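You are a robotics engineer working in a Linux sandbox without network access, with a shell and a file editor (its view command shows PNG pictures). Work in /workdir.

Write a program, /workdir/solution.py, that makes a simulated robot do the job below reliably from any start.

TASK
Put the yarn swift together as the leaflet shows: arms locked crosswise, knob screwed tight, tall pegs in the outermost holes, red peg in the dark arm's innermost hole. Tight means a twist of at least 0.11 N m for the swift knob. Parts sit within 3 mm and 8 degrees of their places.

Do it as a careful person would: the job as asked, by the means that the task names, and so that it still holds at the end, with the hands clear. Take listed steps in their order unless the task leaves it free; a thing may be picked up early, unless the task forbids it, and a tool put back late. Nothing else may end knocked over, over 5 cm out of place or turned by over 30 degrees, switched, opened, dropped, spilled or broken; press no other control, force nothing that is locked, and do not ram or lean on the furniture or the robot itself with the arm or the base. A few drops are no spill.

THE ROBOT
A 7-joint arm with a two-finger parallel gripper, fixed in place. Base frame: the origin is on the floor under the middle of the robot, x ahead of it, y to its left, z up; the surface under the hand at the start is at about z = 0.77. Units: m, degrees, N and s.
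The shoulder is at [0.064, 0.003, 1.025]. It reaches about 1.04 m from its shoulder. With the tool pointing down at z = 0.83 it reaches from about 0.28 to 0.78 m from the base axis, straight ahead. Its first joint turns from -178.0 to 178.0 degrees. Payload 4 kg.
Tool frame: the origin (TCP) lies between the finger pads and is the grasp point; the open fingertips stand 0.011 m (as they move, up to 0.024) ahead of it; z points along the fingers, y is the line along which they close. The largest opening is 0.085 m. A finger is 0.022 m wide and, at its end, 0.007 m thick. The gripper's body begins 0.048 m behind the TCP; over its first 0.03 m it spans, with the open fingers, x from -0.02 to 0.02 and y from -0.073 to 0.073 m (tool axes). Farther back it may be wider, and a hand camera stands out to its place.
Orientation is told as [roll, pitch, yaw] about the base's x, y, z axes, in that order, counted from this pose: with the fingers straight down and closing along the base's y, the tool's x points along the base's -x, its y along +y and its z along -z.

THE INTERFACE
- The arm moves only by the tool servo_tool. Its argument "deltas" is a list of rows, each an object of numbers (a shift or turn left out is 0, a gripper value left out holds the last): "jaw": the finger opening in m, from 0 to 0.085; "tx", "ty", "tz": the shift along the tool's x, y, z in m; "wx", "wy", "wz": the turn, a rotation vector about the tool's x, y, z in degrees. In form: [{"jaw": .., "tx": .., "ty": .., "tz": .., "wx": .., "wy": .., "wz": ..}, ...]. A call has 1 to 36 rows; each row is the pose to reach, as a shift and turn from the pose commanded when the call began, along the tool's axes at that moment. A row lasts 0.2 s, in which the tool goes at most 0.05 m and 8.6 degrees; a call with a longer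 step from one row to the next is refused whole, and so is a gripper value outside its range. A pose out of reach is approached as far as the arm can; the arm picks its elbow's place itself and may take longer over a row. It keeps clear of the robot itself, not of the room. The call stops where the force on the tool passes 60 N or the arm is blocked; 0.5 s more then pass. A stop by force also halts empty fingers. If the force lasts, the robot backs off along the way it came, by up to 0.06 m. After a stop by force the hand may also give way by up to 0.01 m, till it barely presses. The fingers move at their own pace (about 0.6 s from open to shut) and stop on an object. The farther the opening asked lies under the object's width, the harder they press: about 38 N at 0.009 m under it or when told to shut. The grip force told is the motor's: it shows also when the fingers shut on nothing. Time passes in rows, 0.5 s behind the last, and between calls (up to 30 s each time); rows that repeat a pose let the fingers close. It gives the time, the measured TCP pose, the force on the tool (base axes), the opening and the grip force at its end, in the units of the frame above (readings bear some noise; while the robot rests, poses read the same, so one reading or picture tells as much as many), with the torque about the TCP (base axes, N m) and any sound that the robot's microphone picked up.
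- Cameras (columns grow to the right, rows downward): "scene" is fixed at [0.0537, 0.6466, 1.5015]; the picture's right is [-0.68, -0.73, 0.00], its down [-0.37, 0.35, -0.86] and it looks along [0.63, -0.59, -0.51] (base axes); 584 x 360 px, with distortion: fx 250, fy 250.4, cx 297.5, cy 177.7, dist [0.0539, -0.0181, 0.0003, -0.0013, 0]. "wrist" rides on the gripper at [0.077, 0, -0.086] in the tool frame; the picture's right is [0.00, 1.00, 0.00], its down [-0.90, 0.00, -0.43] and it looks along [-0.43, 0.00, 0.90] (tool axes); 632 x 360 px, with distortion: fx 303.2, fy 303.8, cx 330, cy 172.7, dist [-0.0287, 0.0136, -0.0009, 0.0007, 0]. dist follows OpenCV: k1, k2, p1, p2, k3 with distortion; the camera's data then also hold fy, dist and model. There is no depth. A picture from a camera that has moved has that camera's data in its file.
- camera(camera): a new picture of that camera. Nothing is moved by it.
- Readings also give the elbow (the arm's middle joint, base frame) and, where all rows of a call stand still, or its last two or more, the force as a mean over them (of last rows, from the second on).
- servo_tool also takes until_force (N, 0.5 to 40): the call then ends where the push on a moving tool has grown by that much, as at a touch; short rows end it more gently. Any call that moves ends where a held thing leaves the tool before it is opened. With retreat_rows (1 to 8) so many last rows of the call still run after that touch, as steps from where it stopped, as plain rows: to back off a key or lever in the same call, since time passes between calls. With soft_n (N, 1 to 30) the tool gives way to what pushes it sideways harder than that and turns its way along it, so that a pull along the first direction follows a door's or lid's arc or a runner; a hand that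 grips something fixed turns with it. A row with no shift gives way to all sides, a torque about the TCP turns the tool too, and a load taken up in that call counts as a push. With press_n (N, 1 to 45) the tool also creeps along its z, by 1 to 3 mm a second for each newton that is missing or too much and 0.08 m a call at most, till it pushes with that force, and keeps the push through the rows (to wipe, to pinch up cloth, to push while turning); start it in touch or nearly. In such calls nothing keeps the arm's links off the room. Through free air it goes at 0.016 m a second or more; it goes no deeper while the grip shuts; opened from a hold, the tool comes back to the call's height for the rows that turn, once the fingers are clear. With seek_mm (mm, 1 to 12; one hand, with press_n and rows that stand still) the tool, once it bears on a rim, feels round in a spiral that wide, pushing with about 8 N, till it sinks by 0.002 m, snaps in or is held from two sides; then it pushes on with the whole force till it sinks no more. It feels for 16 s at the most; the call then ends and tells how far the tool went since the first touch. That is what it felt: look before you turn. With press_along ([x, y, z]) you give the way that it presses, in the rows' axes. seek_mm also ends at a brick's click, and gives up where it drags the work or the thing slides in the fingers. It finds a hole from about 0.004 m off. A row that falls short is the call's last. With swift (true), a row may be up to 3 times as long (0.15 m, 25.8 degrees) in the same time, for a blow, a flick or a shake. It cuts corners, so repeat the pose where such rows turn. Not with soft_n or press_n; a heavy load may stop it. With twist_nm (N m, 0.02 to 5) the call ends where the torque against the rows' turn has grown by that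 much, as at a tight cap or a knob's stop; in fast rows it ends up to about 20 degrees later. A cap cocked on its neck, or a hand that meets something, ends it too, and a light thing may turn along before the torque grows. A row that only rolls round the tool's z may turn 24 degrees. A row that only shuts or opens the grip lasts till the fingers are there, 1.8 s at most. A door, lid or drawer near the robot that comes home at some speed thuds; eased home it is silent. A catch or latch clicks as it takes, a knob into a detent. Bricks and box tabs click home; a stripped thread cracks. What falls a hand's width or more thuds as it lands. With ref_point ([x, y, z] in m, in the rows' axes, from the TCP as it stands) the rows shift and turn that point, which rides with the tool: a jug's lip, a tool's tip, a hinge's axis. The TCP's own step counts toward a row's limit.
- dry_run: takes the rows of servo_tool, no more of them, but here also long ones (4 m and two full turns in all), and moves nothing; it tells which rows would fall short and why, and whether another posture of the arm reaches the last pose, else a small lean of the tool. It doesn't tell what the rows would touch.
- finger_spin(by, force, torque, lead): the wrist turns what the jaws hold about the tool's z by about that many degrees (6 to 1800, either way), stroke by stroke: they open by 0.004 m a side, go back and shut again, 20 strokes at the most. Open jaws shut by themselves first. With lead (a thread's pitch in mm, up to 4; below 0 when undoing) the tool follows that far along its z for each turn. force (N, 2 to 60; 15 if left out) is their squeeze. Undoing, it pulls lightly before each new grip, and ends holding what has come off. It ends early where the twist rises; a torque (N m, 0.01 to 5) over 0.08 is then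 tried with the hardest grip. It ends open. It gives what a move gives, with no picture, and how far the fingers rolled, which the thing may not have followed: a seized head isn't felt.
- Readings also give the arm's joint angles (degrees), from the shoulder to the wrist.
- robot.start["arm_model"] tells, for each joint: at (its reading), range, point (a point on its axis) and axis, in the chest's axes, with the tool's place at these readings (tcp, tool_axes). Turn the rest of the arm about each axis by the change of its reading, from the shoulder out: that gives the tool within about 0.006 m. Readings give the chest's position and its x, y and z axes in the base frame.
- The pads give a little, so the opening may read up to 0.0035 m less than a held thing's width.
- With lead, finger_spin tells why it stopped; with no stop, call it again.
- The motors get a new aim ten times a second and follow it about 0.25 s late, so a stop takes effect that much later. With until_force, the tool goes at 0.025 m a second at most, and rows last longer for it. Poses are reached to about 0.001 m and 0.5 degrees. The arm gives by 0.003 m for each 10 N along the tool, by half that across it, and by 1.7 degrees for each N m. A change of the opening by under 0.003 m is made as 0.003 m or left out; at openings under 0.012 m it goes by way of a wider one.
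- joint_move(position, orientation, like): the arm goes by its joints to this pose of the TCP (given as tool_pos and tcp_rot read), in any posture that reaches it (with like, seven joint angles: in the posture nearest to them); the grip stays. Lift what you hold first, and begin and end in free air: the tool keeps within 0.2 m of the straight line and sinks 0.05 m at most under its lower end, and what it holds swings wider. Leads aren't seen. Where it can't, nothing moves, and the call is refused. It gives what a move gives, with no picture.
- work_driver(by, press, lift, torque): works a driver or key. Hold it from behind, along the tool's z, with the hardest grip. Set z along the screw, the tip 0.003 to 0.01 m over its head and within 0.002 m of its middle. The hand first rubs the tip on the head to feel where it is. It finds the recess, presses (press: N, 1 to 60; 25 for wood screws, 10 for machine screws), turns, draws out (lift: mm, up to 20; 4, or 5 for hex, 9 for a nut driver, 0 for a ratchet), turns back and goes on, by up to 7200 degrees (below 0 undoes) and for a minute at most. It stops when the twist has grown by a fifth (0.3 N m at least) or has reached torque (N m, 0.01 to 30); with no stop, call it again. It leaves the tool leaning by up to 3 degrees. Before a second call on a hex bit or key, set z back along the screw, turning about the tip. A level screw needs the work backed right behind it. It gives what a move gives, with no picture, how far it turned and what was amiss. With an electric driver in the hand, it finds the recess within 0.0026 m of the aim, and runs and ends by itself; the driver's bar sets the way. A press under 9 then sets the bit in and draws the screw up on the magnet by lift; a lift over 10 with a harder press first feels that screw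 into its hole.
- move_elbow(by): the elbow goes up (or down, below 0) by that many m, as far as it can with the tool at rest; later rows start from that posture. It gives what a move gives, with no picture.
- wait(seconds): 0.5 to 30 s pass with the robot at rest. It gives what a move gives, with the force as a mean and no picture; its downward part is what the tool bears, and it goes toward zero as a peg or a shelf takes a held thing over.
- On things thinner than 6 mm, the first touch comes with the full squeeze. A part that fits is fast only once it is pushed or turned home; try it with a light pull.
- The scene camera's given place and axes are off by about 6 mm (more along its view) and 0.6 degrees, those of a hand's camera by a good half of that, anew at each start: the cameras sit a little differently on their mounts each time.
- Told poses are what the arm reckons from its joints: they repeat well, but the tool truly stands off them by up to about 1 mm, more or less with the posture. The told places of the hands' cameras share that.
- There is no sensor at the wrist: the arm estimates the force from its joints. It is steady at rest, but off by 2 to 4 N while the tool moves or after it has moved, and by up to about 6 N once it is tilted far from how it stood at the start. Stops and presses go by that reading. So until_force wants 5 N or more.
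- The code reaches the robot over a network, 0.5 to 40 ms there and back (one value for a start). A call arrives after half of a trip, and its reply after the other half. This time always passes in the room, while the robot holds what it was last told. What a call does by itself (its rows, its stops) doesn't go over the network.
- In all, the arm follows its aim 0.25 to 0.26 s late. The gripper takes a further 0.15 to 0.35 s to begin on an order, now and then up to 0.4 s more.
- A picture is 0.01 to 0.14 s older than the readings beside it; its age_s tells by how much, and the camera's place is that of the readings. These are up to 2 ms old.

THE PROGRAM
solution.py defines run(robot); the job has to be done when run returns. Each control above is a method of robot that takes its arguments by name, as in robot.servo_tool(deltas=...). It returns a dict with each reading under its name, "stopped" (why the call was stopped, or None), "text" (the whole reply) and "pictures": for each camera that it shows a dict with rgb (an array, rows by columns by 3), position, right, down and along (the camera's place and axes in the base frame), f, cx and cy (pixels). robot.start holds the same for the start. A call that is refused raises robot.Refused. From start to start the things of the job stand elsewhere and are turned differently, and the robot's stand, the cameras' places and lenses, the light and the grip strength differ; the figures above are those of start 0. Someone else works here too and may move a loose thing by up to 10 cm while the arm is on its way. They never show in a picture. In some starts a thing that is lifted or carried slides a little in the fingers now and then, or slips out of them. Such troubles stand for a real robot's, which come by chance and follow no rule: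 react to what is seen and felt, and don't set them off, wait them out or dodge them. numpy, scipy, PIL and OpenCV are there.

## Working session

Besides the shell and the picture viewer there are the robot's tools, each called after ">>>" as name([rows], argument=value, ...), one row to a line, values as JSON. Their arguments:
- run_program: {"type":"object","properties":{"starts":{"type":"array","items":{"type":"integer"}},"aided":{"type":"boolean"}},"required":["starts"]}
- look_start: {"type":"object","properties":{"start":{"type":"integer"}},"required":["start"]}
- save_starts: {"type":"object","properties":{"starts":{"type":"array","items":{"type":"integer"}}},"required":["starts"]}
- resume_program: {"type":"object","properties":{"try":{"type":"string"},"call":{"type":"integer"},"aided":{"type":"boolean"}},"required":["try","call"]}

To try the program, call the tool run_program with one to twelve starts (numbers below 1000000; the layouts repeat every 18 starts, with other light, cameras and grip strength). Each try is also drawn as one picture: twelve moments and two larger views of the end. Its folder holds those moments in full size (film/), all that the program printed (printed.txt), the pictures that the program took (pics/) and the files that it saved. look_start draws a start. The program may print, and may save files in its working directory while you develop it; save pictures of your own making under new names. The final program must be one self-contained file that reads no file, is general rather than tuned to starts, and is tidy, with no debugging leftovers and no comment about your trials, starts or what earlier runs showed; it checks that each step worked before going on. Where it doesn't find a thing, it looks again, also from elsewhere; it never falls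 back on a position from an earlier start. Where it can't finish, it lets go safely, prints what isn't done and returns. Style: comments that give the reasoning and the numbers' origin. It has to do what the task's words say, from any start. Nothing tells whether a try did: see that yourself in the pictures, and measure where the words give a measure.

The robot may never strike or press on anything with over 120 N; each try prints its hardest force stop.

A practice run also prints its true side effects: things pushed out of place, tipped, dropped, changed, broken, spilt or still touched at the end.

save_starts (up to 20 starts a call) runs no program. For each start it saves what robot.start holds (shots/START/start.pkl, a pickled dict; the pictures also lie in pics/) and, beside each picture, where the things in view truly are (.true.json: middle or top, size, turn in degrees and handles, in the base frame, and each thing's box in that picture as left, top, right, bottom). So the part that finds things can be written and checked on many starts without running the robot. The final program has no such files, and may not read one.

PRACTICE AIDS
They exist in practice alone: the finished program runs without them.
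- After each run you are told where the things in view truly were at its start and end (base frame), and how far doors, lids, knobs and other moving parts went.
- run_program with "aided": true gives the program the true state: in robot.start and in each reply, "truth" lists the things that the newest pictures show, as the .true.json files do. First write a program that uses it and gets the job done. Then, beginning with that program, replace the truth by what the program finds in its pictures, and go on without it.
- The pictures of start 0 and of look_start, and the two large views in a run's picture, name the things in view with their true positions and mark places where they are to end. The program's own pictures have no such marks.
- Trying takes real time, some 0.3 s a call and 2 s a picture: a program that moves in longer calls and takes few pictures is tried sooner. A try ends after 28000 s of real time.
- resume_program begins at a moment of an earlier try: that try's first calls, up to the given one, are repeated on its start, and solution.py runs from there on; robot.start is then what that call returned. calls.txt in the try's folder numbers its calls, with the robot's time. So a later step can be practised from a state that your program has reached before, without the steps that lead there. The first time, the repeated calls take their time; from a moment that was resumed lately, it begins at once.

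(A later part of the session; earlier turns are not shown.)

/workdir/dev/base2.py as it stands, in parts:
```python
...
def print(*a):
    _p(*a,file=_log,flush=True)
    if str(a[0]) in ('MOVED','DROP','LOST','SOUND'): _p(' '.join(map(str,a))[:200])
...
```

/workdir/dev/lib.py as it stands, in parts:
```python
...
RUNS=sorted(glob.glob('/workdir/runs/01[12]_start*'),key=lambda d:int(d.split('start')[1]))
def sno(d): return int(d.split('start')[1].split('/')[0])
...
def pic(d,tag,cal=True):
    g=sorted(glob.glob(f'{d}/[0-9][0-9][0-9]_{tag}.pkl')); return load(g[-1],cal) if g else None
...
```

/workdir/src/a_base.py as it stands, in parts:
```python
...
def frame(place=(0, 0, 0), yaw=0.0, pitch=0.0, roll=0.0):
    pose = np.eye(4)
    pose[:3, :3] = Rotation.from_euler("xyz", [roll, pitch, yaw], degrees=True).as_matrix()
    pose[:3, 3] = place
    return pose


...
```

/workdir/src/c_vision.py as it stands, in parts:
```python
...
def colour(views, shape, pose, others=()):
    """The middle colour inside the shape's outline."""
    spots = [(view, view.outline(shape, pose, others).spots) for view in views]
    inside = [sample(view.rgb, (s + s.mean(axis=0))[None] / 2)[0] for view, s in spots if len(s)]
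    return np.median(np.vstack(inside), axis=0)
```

```bash
cd /workdir; cat dev/collect.py
```

```text
import numpy as np, cv2, pickle
from scipy.spatial.transform import Rotation as Rot
_log=open('log.txt','w')
_p=print
def print(*a):
    _p(*a,file=_log,flush=True)
    if str(a[0]) in ('MOVED','DROP','LOST','SOUND'): _p(' '.join(map(str,a))[:200])
R0=np.diag([-1.,1.,-1.])
def ori(r,p,y): return Rot.from_euler('xyz',[r,p,y],degrees=True).as_matrix()@R0
def unit(a): return np.array([np.cos(np.radians(a)),np.sin(np.radians(a))])
def wrap(a,m=360): return (a+m/2)%m-m/2
class Hand:
    def __init__(s,robot):
        s.robot=robot; s.take(robot.start); s.sync(); s.n=0; s.yaw=0; s.pitch=0; s.T={}
    def take(s,r):
        s.r=r; s.mp=np.array(r['tool_pos'],float); s.mR=ori(*r['tcp_rot']); return r
    def sync(s): s.p=s.mp.copy(); s.R=s.mR.copy()
    def go(s,p=None,yaw=None,pitch=None,jaw=None,step=0.035,turn=7.5,hold=1,free=True,**kw):
        p=s.p if p is None else np.array(p,float); yaw=s.yaw if yaw is None else yaw; pitch=s.pitch if pitch is None else pitch
        a=np.r_[s.p,s.yaw,s.pitch]; b=np.r_[p,yaw,pitch]
        n=max(1,int(np.ceil(max(np.linalg.norm(p-s.p)/step,np.linalg.norm((b-a)[3:])/turn))))
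        way=[a+(b-a)*i/n for i in range(1,n+1)]+[b]*hold
        for k in range(0,len(way),20):
            rows=[]
            for q in way[k:k+20]:
                R=ori(0,q[4],q[3]); row=dict(zip(('tx','ty','tz','wx','wy','wz'),map(float,np.r_[s.R.T@(q[:3]-s.p),Rot.from_matrix(s.R.T@R).as_rotvec(degrees=True)])))
                if jaw is not None: row['jaw']=jaw
                rows.append(row)
            r=s.take(s.robot.servo_tool(deltas=rows,**kw))
            s.p,s.R,s.yaw,s.pitch=q[:3].copy(),R,q[3],q[4]
            if r['stopped'] or 'out of reach' in r['text']:
                s.say('STOP'); s.sync(); s.yaw+=wrap(r['tcp_rot'][2]-s.yaw); s.pitch=r['tcp_rot'][1]; return r
            if 'sound' in r['text'] or 'heard' in r['text']: s.say('SOUND')
            if free:
                s.p+=0.35*(s.mp-s.p); s.R=s.R@Rot.from_rotvec(0.25*Rot.from_matrix(s.R.T@s.mR).as_rotvec()).as_matrix()
        return r
    def say(s,tag):
        r=s.r; std=('time','tool_pos','tcp_rot','force','moment','gripper_w','grip_force','joint','elbow','chest','truth','mean f','stopped')
        print(tag,r['time'],r['tool_pos'],np.round((s.mp-s.p)*1000,1),r['tcp_rot'],'F',r['force'],r['gripper_width'],r['grip_force'],r['stopped'],[l for l in r['text'].split('\n') if not l.startswith(std)])
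    def pic(s,name,cam='wrist'):
        r=s.robot.camera(camera=cam)
        pickle.dump({**s.r,**r},open(f'{s.n:03d}_{name}.pkl','wb')); s.n+=1
        tr=r['truth']; tr=tr['things'] if isinstance(tr,dict) else tr
        s.seen=[t for t in tr if 'size' in t]
        for t in s.seen:
            o=s.T.get(t['name'])
            if o and 'tall' not in t['name'] and t['name']!=s.cur and (np.linalg.norm(np.subtract(o['centre'],t['centre']))>0.0025): print('MOVED',name,r.get('time',s.r['time']),t['name'],o['centre'],o['yaw'],t['centre'],t['yaw'],t['tilt'])
            s.T[t['name']]=t
    def near(s,name,p):
        c=[t for t in s.seen if t['name']==name]
        return min(c,key=lambda t:np.linalg.norm(np.subtract(t['centre'][:len(p)],p))) if c else None
    def inhand(s,name,tag):
        s.pic(tag); t=s.near(name,s.mp)
        if t is None: print('  HAND',tag,'not seen',s.r['gripper_width']); return None
        print('  HAND',tag,s.r['time'],np.round(s.mR.T@(t['centre']-s.mp)*1000,1),'tilt',t['tilt'],'yaw',round(wrap(t['yaw']-s.yaw)),'w',s.r['gripper_width'],s.r['grip_force']); return t
def run(robot):
    h=Hand(robot); h.cur=None
    h.go([0.45,np.clip(h.p[1],-0.15,0.15),1.12])
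    h.take(robot.joint_move(position=[0.45,0,1.12],orientation=[0,0,180],like=[0,15,0,85,0,80,0])); h.sync(); h.yaw=180; h.pitch=0
    def survey(tag):
        allp=[]
        for k,(x,y) in enumerate(((0.55,-0.3),(0.57,0.0),(0.52,0.32))):
            h.go([x,y,1.12],180,22,jaw=0.085); h.pic(f'{tag}{k}')
    survey('survey')
    print({k:(v['centre'],v['yaw']) for k,v in h.T.items() if any(w in k for w in('leaflet','foot','peg board'))})
    C=lambda n: np.array(h.T[n]['centre'][:2])
    def foot(): return C('swift foot')+[0.0005,0.0]
    F=foot()
    h.go([*F,1.0],180,0); h.pic('cal0')
    for k,(z,y,p) in enumerate(((0.92,180,0),(0.92,70,0),(0.92,290,0),(0.93,180,18))):
        h.go([*F,z],y,p); h.pic(f'cal{k+1}')
    def elbow():
        if abs(h.r['joint angles'][2])>25: h.take(robot.move_elbow(by=0.3)); h.sync(); print('elbow',h.r['joint angles'])
    def pick(name,tag,c,z,yaw,pitch,op,off=0.0,zs=0.99):
        h.cur=None
        h.go([*h.p[:2],max(h.p[2],zs)]); elbow()
        for k in range(3):
            y=yaw(h.T[name]) if callable(yaw) else yaw
            g=c+off*unit(y); h.go([*g,max(h.p[2]-0.0,z+0.06) if off==0 else 0.9],y,pitch,jaw=op); h.pic(tag+'_look')
            h.go([*g,z+0.06]); h.pic(tag+'_near'); t=h.near(name,c)
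            if t is None: print('LOST',tag); return False
            d=np.linalg.norm(t['centre'][:2]-c); c=np.array(t['centre'][:2])
            if d<0.004: break
            print('re-aim',tag,d,t); h.go([*h.p[:2],zs])
        h.cur=name
        g=c+off*unit(y)+[0.0005,0]; h.go([*g,z+t['foot_top_z'][0]-base[name]],step=0.02,until_force=10); h.inhand(name,tag+'_down')
        h.go(jaw=0.0,hold=3,free=False); h.inhand(name,tag+'_grip')
        h.go(h.p+[0,0,0.035],step=0.015); h.inhand(name,tag+'_lift')
        return h.r['gripper_width']>0.01
    base={'brass bearing disc':0.796,'white collar':0.796,'swift knob':0.796,'light swift arm':0.79,'dark swift arm':0.79,'tall swift peg':0.779,'short red peg':0.779}
    def put(name,tag,goal,z0,z1,op,half):
        t=h.inhand(name,tag+'_over')
        if t is None or h.r['gripper_width']<0.01: return False
        d=h.mp-t['centre']; h.go(np.r_[goal(),z0+half]+d+[-0.0005,0,0],step=0.02); t=h.inhand(name,tag+'_hover')
        if t is None or h.r['gripper_width']<0.01: return False
        d=h.mp-t['centre']; h.go(np.r_[goal(),z0+half]+d+[-0.0005,0,0]); h.go(np.r_[goal(),z1+half]+d+[-0.0005,0,0],step=0.004,until_force=7,free=False); h.say(tag+' put'); h.inhand(name,tag+'_in')
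        if op: h.go(jaw=op,hold=3,free=False); h.go(h.p+[0,0,0.06],step=0.02); h.pic(tag+'_done'); print(tag,'ends',h.near(name,h.mp))
        return True
    def lost(tag):
        print('DROP',tag); h.cur=None; h.pic('drop'); h.go([*h.p[:2],1.05],jaw=0.085); h.pic('drop'); h.pic('drop','scene'); survey('lost')
        print([ (t['name'],t['centre'],t['yaw'],t['tilt']) for t in h.T.values()])
    def ring(name,tag,z,half,yaw):
        if not pick(name,tag,C(name),0.8195,yaw,0,0.068): return False
        h.go([*h.p[:2],0.95]); h.go([*foot(),0.95],180)
        return put(name,tag,foot,0.879,z-0.001,0.068,half)
    if not ring('brass bearing disc','disc',0.82,0.006,180): return lost('disc')
    # cross bearing: the board's things sit between two arms
    B=h.T['peg board']; bc=np.array(B['centre'][:2]); e=unit(B['yaw']); n=unit(B['yaw']+90)
    pegs=[bc+e*a-0.088*n for a in (0.075,0.025,-0.025,-0.075)]
    things=pegs+[C('white collar'),C('swift knob')]
    def clear(psi):
        m=1
        for k in range(4):
            u=unit(psi+90*k)
            for q in things:
                d=q-foot(); m=min(m,np.linalg.norm(d-u*np.clip(d@u,0,0.23)))
        return min(m,0.09)-abs(psi-45)*0.0005
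    psi=max(range(25,66),key=clear); print('psi',psi,clear(psi))
    for name,tag,a in (('light swift arm','light',psi),('dark swift arm','dark',psi-90)):
        pit=0 if np.linalg.norm(C(name)-[0.06,0])<0.70 else 12
        if not pick(name,tag,C(name),0.812,lambda t:180+wrap(t['yaw'],180),pit,0.048,off=0.04,zs=0.93): return lost(tag)
        h.go([*h.p[:2],0.88]); h.go([foot()[0]-0.06,h.p[1]*0.9,0.93]); h.inhand(name,tag+'_way'); h.go([*(foot()-0.04*unit(a)),0.94],180+a)
        if not put(name,tag,foot,0.879,0.831,0.048,0.009): return lost(tag)
        h.go([*foot(),0.97],180,0); h.pic(tag+'_check')
    if not ring('white collar','collar',0.85,0.005,180+psi-90): return lost('collar')
    if not pick('swift knob','knob',C('swift knob'),0.826,180+wrap(h.T['swift knob']['yaw']+22.5,45),0,0.052): return lost('knob')
    h.go([*h.p[:2],0.95]); h.go([*foot(),0.95],180)
    if not put('swift knob','knob',foot,0.879,0.865,None,0.0155): return lost('knob')
    for k in range(4):
        r=h.take(robot.finger_spin(by=1200,force=15,torque=0.2,lead=1.25)); h.sync(); h.yaw=180+wrap(r['tcp_rot'][2]-180); h.say('spin'); h.inhand('swift knob','spin')
        if r['stopped']: break
    h.go(h.p+[0,0,0.08]); h.go([*foot(),1.05],180,10); h.pic('cross')
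    psi=wrap(h.T['light swift arm']['yaw'],180)
    jobs=[('tall swift peg',f'peg{k}',pegs[k],0.875,a,0.21,0.0625) for k,a in enumerate((psi-90,psi+180,psi,psi+90))]
    jobs.append(('short red peg','red',C('short red peg'),0.835,psi+90,0.09,0.0325))
    for name,tag,c,z,a,rad,half in jobs:
        if not pick(name,tag,c,z,B['yaw']+180,-18 if half>0.05 else 0,0.036,zs=1.0): return lost(tag)
        h.go([*h.p[:2],1.0 if half<0.05 else 1.0])
        goal=lambda: foot()+rad*unit(a+wrap(h.T['light swift arm']['yaw']-psi,180))
        g=goal(); az=np.degrees(np.arctan2(g[1],g[0]-0.06)); far=np.linalg.norm(g-[0.06,0])>0.5
        h.go([*g,1.0 if half<0.05 else 0.985],az+35 if far and half>0.05 else 180)
        if not put(name,tag,goal,0.856,0.8325,0.036,half): return lost(tag)
    h.go([*h.p[:2],1.05]); h.go([*foot(),1.12],180,15); h.pic('end')
```

View /workdir/start0/pics/000_scene.png

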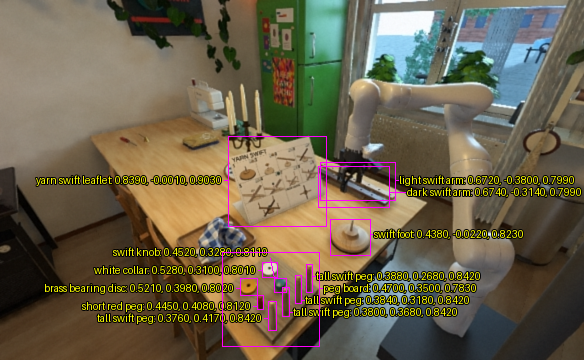

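```bash
cd /workdir; cat dev/ls.py; python dev/ls.py | cut -c1-260 | head -60; ls runs; cat dev/c7.py
```

```text
import pickle, numpy as np, json
for s in range(18):
    d=pickle.load(open(f'shots/{s}/start.pkl','rb'))
    t=json.load(open(f'shots/{s}/pics/000_scene.true.json'))['things']+json.load(open(f'shots/{s}/pics/000_wrist.true.json'))['things']
    D={}
    for x in t:
        if 'size' in x: D[x['name']]=x
        else: print('   ??',x)
    f=lambda n: (D[n]['centre'][:2],D[n]['yaw']) if n in D else None
    print(s,d['tool_pos'],[round(j) for j in d['joint angles']],'foot',f('swift foot'),'light',f('light swift arm'),'board',f('peg board'),'leaf',f('yarn swift leaflet'), [ (k,v['centre'],v['size']) for k,v in D.items() if not any(w in k for w in ['swift','peg','collar','disc','rest'])])
0 [0.4596, -0.0153, 1.0251] [126, -50, 77, 96, 49, 96, 131] foot ([0.438, -0.022], -76.0) light ([0.672, -0.38], -1.0) board ([0.47, 0.35], -85.0) leaf ([0.839, -0.001], -99.0) []
1 [0.4497, 0.0946, 1.0618] [-30, 24, -65, 87, 22, 83, 144] foot ([0.59, 0.051], -88.0) light ([0.662, -0.372], -18.0) board ([0.58, 0.335], -90.0) leaf None []
2 [0.3958, -0.1636, 1.0979] [1, 8, 32, 89, -5, 84, -148] foot ([0.458, 0.096], -178.0) light ([0.571, -0.384], -5.0) board None leaf None []
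3 [0.2745, 0.3685, 1.0718] [58, 16, -2, 83, 1, 81, 120] foot ([0.551, -0.002], 28.0) light ([0.643, -0.349], -9.0) board ([0.528, 0.35], -85.0) leaf None []
4 [0.4757, 0.0094, 1.0618] [53, 35, 90, 88, -35, 91, -144] foot ([0.639, 0.046], -161.0) light ([0.637, -0.398], -5.0) board ([0.58, 0.285], -90.0) leaf None []
5 [0.2509, 0.3857, 1.0354] [63, 18, 0, 88, 0, 75, 116] foot ([0.644, 0.081], -144.0) light ([0.743, -0.328], 14.0) board ([0.576, 0.4], -84.0) leaf None []
   ?? {'name': 'checked napkin', 'centre': [0.819, 0.365, 0.807], 'corners': [[0.9, 0.27, 0.783], [0.88, 0.422, 0.775], [0.762, 0.458, 0.791], [0.77, 0.278, 0.775]], 'top_z': 0.892, 'own_corners': [[0.9, 0.27, 0.783], [0.746, 0.405, 0.775], [0.858, 0.447, 0.77
   ?? {'name': 'checked napkin', 'centre': [0.819, 0.365, 0.807], 'corners': [[0.9, 0.27, 0.783], [0.88, 0.422, 0.775], [0.762, 0.458, 0.791], [0.77, 0.278, 0.775]], 'top_z': 0.892, 'own_corners': [[0.9, 0.27, 0.783], [0.746, 0.405, 0.775], [0.858, 0.447, 0.77
6 [0.4645, 0.2821, 1.0359] [26, 27, -14, 74, 6, 80, 140] foot ([0.533, 0.096], -21.0) light ([0.599, -0.386], -7.0) board ([0.529, 0.329], -91.0) leaf None []
7 [0.4616, 0.1586, 1.0849] [-6, 21, -42, 79, 14, 85, 146] foot ([0.506, 0.003], -23.0) light ([0.579, -0.393], 7.0) board ([0.482, 0.326], -81.0) leaf None []
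8 [0.4408, -0.0125, 1.0653] [122, -41, 79, 94, 41, 95, 138] foot ([0.494, -0.032], -128.0) light ([0.591, -0.385], 6.0) board ([0.473, 0.32], -83.0) leaf ([0.841, 0.001], -98.0) []
9 [0.4805, 0.0661, 1.0851] [-32, 28, -66, 80, 25, 88, 148] foot ([0.44, 0.033], -51.0) light ([0.611, -0.317], 4.0) board ([0.43, 0.385], -90.0) leaf ([0.803, 0.059], -80.0) []
10 [0.4546, -0.0692, 1.0967] [7, 12, 22, 84, -4, 85, -165] foot ([0.527, -0.016], 147.0) light ([0.605, -0.402], 6.0) board None leaf None []
11 [0.4325, 0.1563, 1.0863] [-20, 23, -63, 83, 20, 86, 137] foot ([0.642, 0.102], -2.0) light ([0.638, -0.322], -13.0) board ([0.576, 0.393], -88.0) leaf None []
12 [0.4278, 0.0284, 1.0993] [-51, 28, -86, 87, 28, 91, 146] foot ([0.49, -0.067], 160.0) light ([0.607, -0.448], -12.0) board ([0.477, 0.295], -85.0) leaf None []
13 [0.437, 0.1451, 1.0372] [-21, 24, -61, 91, 22, 78, 138] foot ([0.529, 0.188], 96.0) light ([0.606, -0.223], -17.0) board ([0.523, 0.488], -86.0) leaf None []
14 [0.4575, 0.0482, 1.0901] [-42, 37, -90, 83, 37, 96, 136] foot ([0.513, 0.058], 100.0) light ([0.511, -0.388], -12.0) board ([0.476, 0.35], -86.0) leaf ([0.826, 0.003], -83.0) []
15 [0.3557, 0.2914, 1.0653] [42, 15, -4, 86, 1, 80, 135] foot ([0.525, 0.098], -71.0) light ([0.606, -0.38], 2.0) board ([0.521, 0.334], -85.0) leaf None []
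   ?? {'name': 'checked napkin', 'centre': [0.769, 0.415, 0.807], 'corners': [[0.85, 0.32, 0.783], [0.83, 0.472, 0.775], [0.712, 0.508, 0.791], [0.72, 0.328, 0.775]], 'top_z': 0.892, 'own_corners': [[0.85, 0.32, 0.783], [0.696, 0.455, 0.775], [0.808, 0.497, 0.
   ?? {'name': 'checked napkin', 'centre': [0.769, 0.415, 0.807], 'corners': [[0.85, 0.32, 0.783], [0.83, 0.472, 0.775], [0.712, 0.508, 0.791], [0.72, 0.328, 0.775]], 'top_z': 0.892, 'own_corners': [[0.85, 0.32, 0.783], [0.696, 0.455, 0.775], [0.808, 0.497, 0.
16 [0.4781, 0.2584, 1.0521] [21, 26, -17, 72, 8, 82, 142] foot ([0.503, 0.118], 107.0) light ([0.585, -0.309], -3.0) board ([0.48, 0.385], -90.0) leaf None [('linen tray', [0.79, 0.415, 0.781], [0.23, 0.22, 0.022])]
17 [0.4199, 0.1099, 1.0661] [-35, 24, -75, 91, 24, 83, 138] foot ([0.584, 0.156], 30.0) light ([0.648, -0.257], 5.0) board None leaf None []
002_start1
003_start0
004_start0
005_start0
006_start0
007_start0
008_start0
009_start0
010_start1
010_start2
010_start3
011_start0
011_start1
011_start4
011_start5
011_start6
011_start7
011_start8
011_start9
012_start10
012_start11
012_start12
012_start13
012_start14
012_start15
012_start16
012_start17
013_start16
014_start16
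015_start16
from lib import *
import sys
P={'swift foot':(FOOT,[frame([0,0,TABLE])],[3,3,1,0,0,0]),
 'brass bearing disc':(DISC,[frame([0,0,z]) for z in(TABLE,.796)],[3,3,1,0,0,0]),
 'swift knob':(KNOB,[frame([0,0,z]) for z in(TABLE,.796)],[3,3,1,0,0,0]),
 'tall swift peg':(TALL_PEG,[frame([0,0,.779])],[3,3,1,.5,.5,0]),
 'short red peg':(RED_PEG,[frame([0,0,.779])],[3,3,1,.5,.5,0]),
 'light swift arm':(LIGHT_ARM,[frame([0,0,.79],y) for y in np.arange(-90,90,1.5)],[3,3,1,0,0,1]),
 'dark swift arm':(DARK_ARM,[frame([0,0,.79],y) for y in np.arange(-90,90,1.5)],[3,3,1,0,0,1])}
for d in [RUNS[int(k)] for k in sys.argv[1:]]:
    V=[pic(d,f'survey{k}') for k in range(3)]; T=[t for v in V for t in v.truth]
    for name,(S,st,sl) in P.items():
        t0=time.time(); G=guesses(V,S,st,np.array([0.55,0.05]),0.55,20); t1=time.time()-t0; out=[]
        for i,g in enumerate(G):
            p=fit(V,S,g,sl,reaches=(3,2,1.5)); s=support(V,S,p); n=0; c=carry(p,[0,0,S.height/2])
            hit=min(T,key=lambda t:np.linalg.norm(c-t['centre'])); e=np.linalg.norm(c-hit['centre'])
            out.append((s,n,i,hit['name'].replace('swift ','')[:5] if e<0.004 else '-'))
        out.sort(reverse=True); print(sno(d),name[:10],f'{t1:.1f}s {time.time()-t0-t1:.1f}s',' '.join(f'{h}#{i}:{s:.2f}' for s,n,i,h in out[:7]))
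```

```bash
cd /workdir/dev; cat > c9.py <<'E'
from lib import *
for d in RUNS:
    V=[pic(d,f'survey{k}') for k in range(3)]; T={t['name']:t for v in V for t in v.truth}
    f=np.array(T['swift foot']['centre']); L=T['yarn swift leaflet']; V1=V[1]
    la=T['light swift arm']; da=T['dark swift arm']
    vs=[V[0]]; c=[colour(vs,S,frame([*t['centre'][:2],.79],t['yaw'])).mean()/np.median(V[0].rgb.mean(axis=2)) for S,t in((LIGHT_ARM,la),(DARK_ARM,da))]
    print(sno(d),f,'leaf',np.array(L['centre'])-f,L['size'],L['yaw'],'dark',np.array(da['centre'])-f,da['yaw'],np.round(c,2))
E
python c9.py; sed -n 1,12p ../runs/012_start10/log.txt | cut -c1-250; grep -h "STOP\|SOUND" ../runs/01[12]*/log.txt | cut -c1-330 | sed -n '1,400p' | awk '{$2="";print}' | grep -v "force on the tool changed" | head
```

```text
0 [ 0.44 -0.02  0.82] leaf [0.4  0.02 0.08] [0.42, 0.193, 0.265] -99.0 dark [ 0.24 -0.29 -0.02] -1.0 [1.19 0.58]
{'swift foot': ([0.527, -0.016, 0.823], 147.0), 'yarn swift leaflet': ([0.914, 0.002, 0.903], -74.0), 'peg board': ([0.525, 0.331, 0.783], -89.0)}
  HAND disc_down 45.9 [-0.7 -0.4 17. ] tilt 0 yaw 91 w 0.068 0.0
  HAND disc_grip 47.8 [-0.2 -0.1 16.7] tilt 0 yaw 91 w 0.0521 40.8
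  HAND disc_lift 49.1 [-0.7  0.4 16.9] tilt 0 yaw 91 w 0.0521 40.4
  HAND disc_over 53.5 [-0.7  0.3 16.9] tilt 0 yaw 91 w 0.0521 40.8
  HAND disc_hover 54.9 [ 0.  -0.  16.6] tilt 0 yaw 91 w 0.0521 41.2
disc put 59.7 [0.5269, -0.0161, 0.8425] [-0.1 -0.1  0.9] [0.1, -0.1, -179.8] F [-0.7, 1.0, -1.0] 0.0521 40.4 None []
  HAND disc_in 59.7 [ 0.1 -0.1 16.5] tilt 0 yaw 91 w 0.0521 40.4
disc ends {'name': 'brass bearing disc', 'centre': [0.527, -0.016, 0.826], 'size': [0.052, 0.049, 0.012], 'yaw': -89.0, 'tilt': 0, 'foot_top_z': [0.82, 0.832]}
psi 45 0.09
  HAND light_down 71.2 [40.1  0.2 12.4] tilt 0 yaw -180 w 0.0483 0.1
  HAND light_grip 73.1 [41.   0.1 12.6] tilt 0 yaw -180 w 0.0319 40.9
STOP  [0.6344, 0.3735, 0.9893] [-0.6 -5.5 -0.8] [0.1, 0.7, 179.8] F [-0.4, -0.7, -1.5] 0.068 0.1 None ['out of reach, approached as far as the arm can: row 10 (row 10: joint 4 at its end (1 is at the shoulder); short by 0.006 m and 0.0 degrees)']
STOP  [0.6353, 0.3289, 0.8517] [-0.2 -0.2 -4.4] [-0.4, 0.1, 179.8] F [1.1, -1.7, -0.9] 0.0 24.2 stopped in row 3: the held thing left the tool; the commanded pose is now the measured one []
STOP  [0.6272, 0.3991, 0.99] [ 2.2 -50.9 -0. ] [-0.1, 2.5, 180.0] F [-0.3, 0.0, 0.2] 0.0681 0.1 None ['out of reach, approached as far as the arm can: row 10 (row 10: joint 4 at its end (1 is at the shoulder); short by 0.017 m and 1.0 degrees)']
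STOP  [0.6249, 0.4493, 0.9086] [ -0.7 -0.7 -41.4] [-0.1, 2.9, 180.0] F [-1.2, 1.1, -3.2] 0.0515 31.4 None ['out of reach, approached as far as the arm can: row 2 (row 2: joint 4 at its end (1 is at the shoulder); short by 0.01 m and 0.0 degrees)']
SOUND  [0.6963, -0.0371, 0.9358] [ 0.1 -0.1 -0.9] [0.1, -18.4, 31.7] F [0.1, -1.3, 2.0] 0.0365 0.0 None ['heard: thud']
STOP  [0.6305, 0.3941, 0.9897] [ 0.5 -44.9 -0.3] [-0.1, 2.5, 179.9] F [-0.9, 1.8, 0.7] 0.0685 0.1 None ['out of reach, approached as far as the arm can: row 9 (row 9: joint 4 at its end (1 is at the shoulder); short by 0.012 m and 1.0 degrees)']
STOP  [0.6291, 0.4379, 0.9205] [ -1.3 -1.1 -29.5] [-0.1, 2.8, 180.0] F [-1.8, 1.3, -1.6] 0.052 36.5 None ['out of reach, approached as far as the arm can: row 3 (row 3: joint 4 at its end (1 is at the shoulder); short by 0.03 m and 0.0 degrees)']
STOP  [0.5658, 0.4768, 0.9901] [ -8.2 -59.2 -0.1] [-0.1, 3.2, 180.0] F [0.1, 1.6, 0.3] 0.068 0.0 None ['out of reach, approached as far as the arm can: row 10 (row 10: joint 4 at its end (1 is at the shoulder); short by 0.029 m and 2.0 degrees)']
STOP  [0.5684, 0.5042, 0.9342] [ -5.6 -31.8 54.7] [-0.1, 3.6, 180.0] F [-0.4, 0.0, 1.0] 0.068 0.1 None ['out of reach, approached as far as the arm can: row 3 (row 3: joint 4 at its end (1 is at the shoulder); short by 0.032 m and 0.0 degrees)']
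STOP  [0.5732, 0.5354, 0.8318] [ -1.1 -0.5 -22.7] [-0.4, 3.8, 180.0] F [0.2, 0.3, -2.6] 0.0517 33.7 None ['out of reach, approached as far as the arm can: row 2 (row 2: joint 4 at its end (1 is at the shoulder); short by 0.012 m and 0.0 degrees)']Traceback (most recent call last):
  File "/workdir/dev/c9.py", line 4, in <module>
    f=np.array(T['swift foot']['centre']); L=T['yarn swift leaflet']; V1=V[1]
                                             ~^^^^^^^^^^^^^^^^^^^^^^
KeyError: 'yarn swift leaflet'
```

```bash
cd /workdir/dev; cat > c9.py <<'E'
from lib import *
for d in RUNS:
    V=[pic(d,f'survey{k}') for k in range(3)]; T={t['name']:t for v in V for t in v.truth}
    f=np.array(T['swift foot']['centre']); L=T.get('yarn swift leaflet'); V1=V[1]
    la=T['light swift arm']; da=T['dark swift arm']
    vs=[V[0]]; c=[colour(vs,S,frame([*t['centre'][:2],.79],t['yaw'])).mean()/np.median(V[0].rgb.mean(axis=2)) for S,t in((LIGHT_ARM,la),(DARK_ARM,da))]
    print(sno(d),f[2],'leaf',L and ((np.array(L['centre'])-f)[:2],L['yaw']),'dark',(np.array(da['centre'])-f)[:2],da['yaw'],np.round(c,2))
E
python c9.py
```

```text
0 0.823 leaf (array([0.4 , 0.02]), -99.0) dark [ 0.24 -0.29] -1.0 [1.19 0.58]
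1 0.823 leaf None dark [ 0.09 -0.36] -18.0 [1.42 0.72]
4 0.823 leaf None dark [ 0.01 -0.38] -5.0 [1.34 0.66]
5 0.823 leaf None dark [ 0.08 -0.35] 14.0 [1.57 0.8 ]
6 0.823 leaf (array([ 0.4 , -0.08]), -87.0) dark [ 0.07 -0.42] -7.0 [1.33 0.65]
7 0.823 leaf (array([0.38, 0.  ]), -92.0) dark [ 0.06 -0.33] 7.0 [1.24 0.6 ]
8 0.823 leaf (array([0.35, 0.03]), -98.0) dark [ 0.09 -0.29] 6.0 [1.23 0.61]
9 0.823 leaf (array([0.36, 0.03]), -80.0) dark [ 0.17 -0.28] 4.0 [1.24 0.65]
10 0.823 leaf (array([0.39, 0.02]), -74.0) dark [ 0.07 -0.32] 6.0 [1.35 0.66]
11 0.823 leaf None dark [ 0.01 -0.36] -13.0 [1.57 0.82]
12 0.823 leaf (array([0.39, 0.03]), -86.0) dark [ 0.13 -0.32] -12.0 [1.13 0.52]
13 0.823 leaf None dark [ 0.1  -0.35] -17.0 [1.63 0.98]
14 0.823 leaf (array([ 0.31, -0.06]), -83.0) dark [ 0.01 -0.38] -12.0 [1.17 0.54]
15 0.823 leaf (array([ 0.39, -0.1 ]), -88.0) dark [ 0.08 -0.41] 2.0 [1.27 0.63]
16 0.823 leaf (array([ 0.37, -0.06]), -85.0) dark [ 0.08 -0.36] -3.0 [1.32 0.71]
17 0.823 leaf None dark [ 0.06 -0.35] 5.0 [1.62 0.9 ]
```

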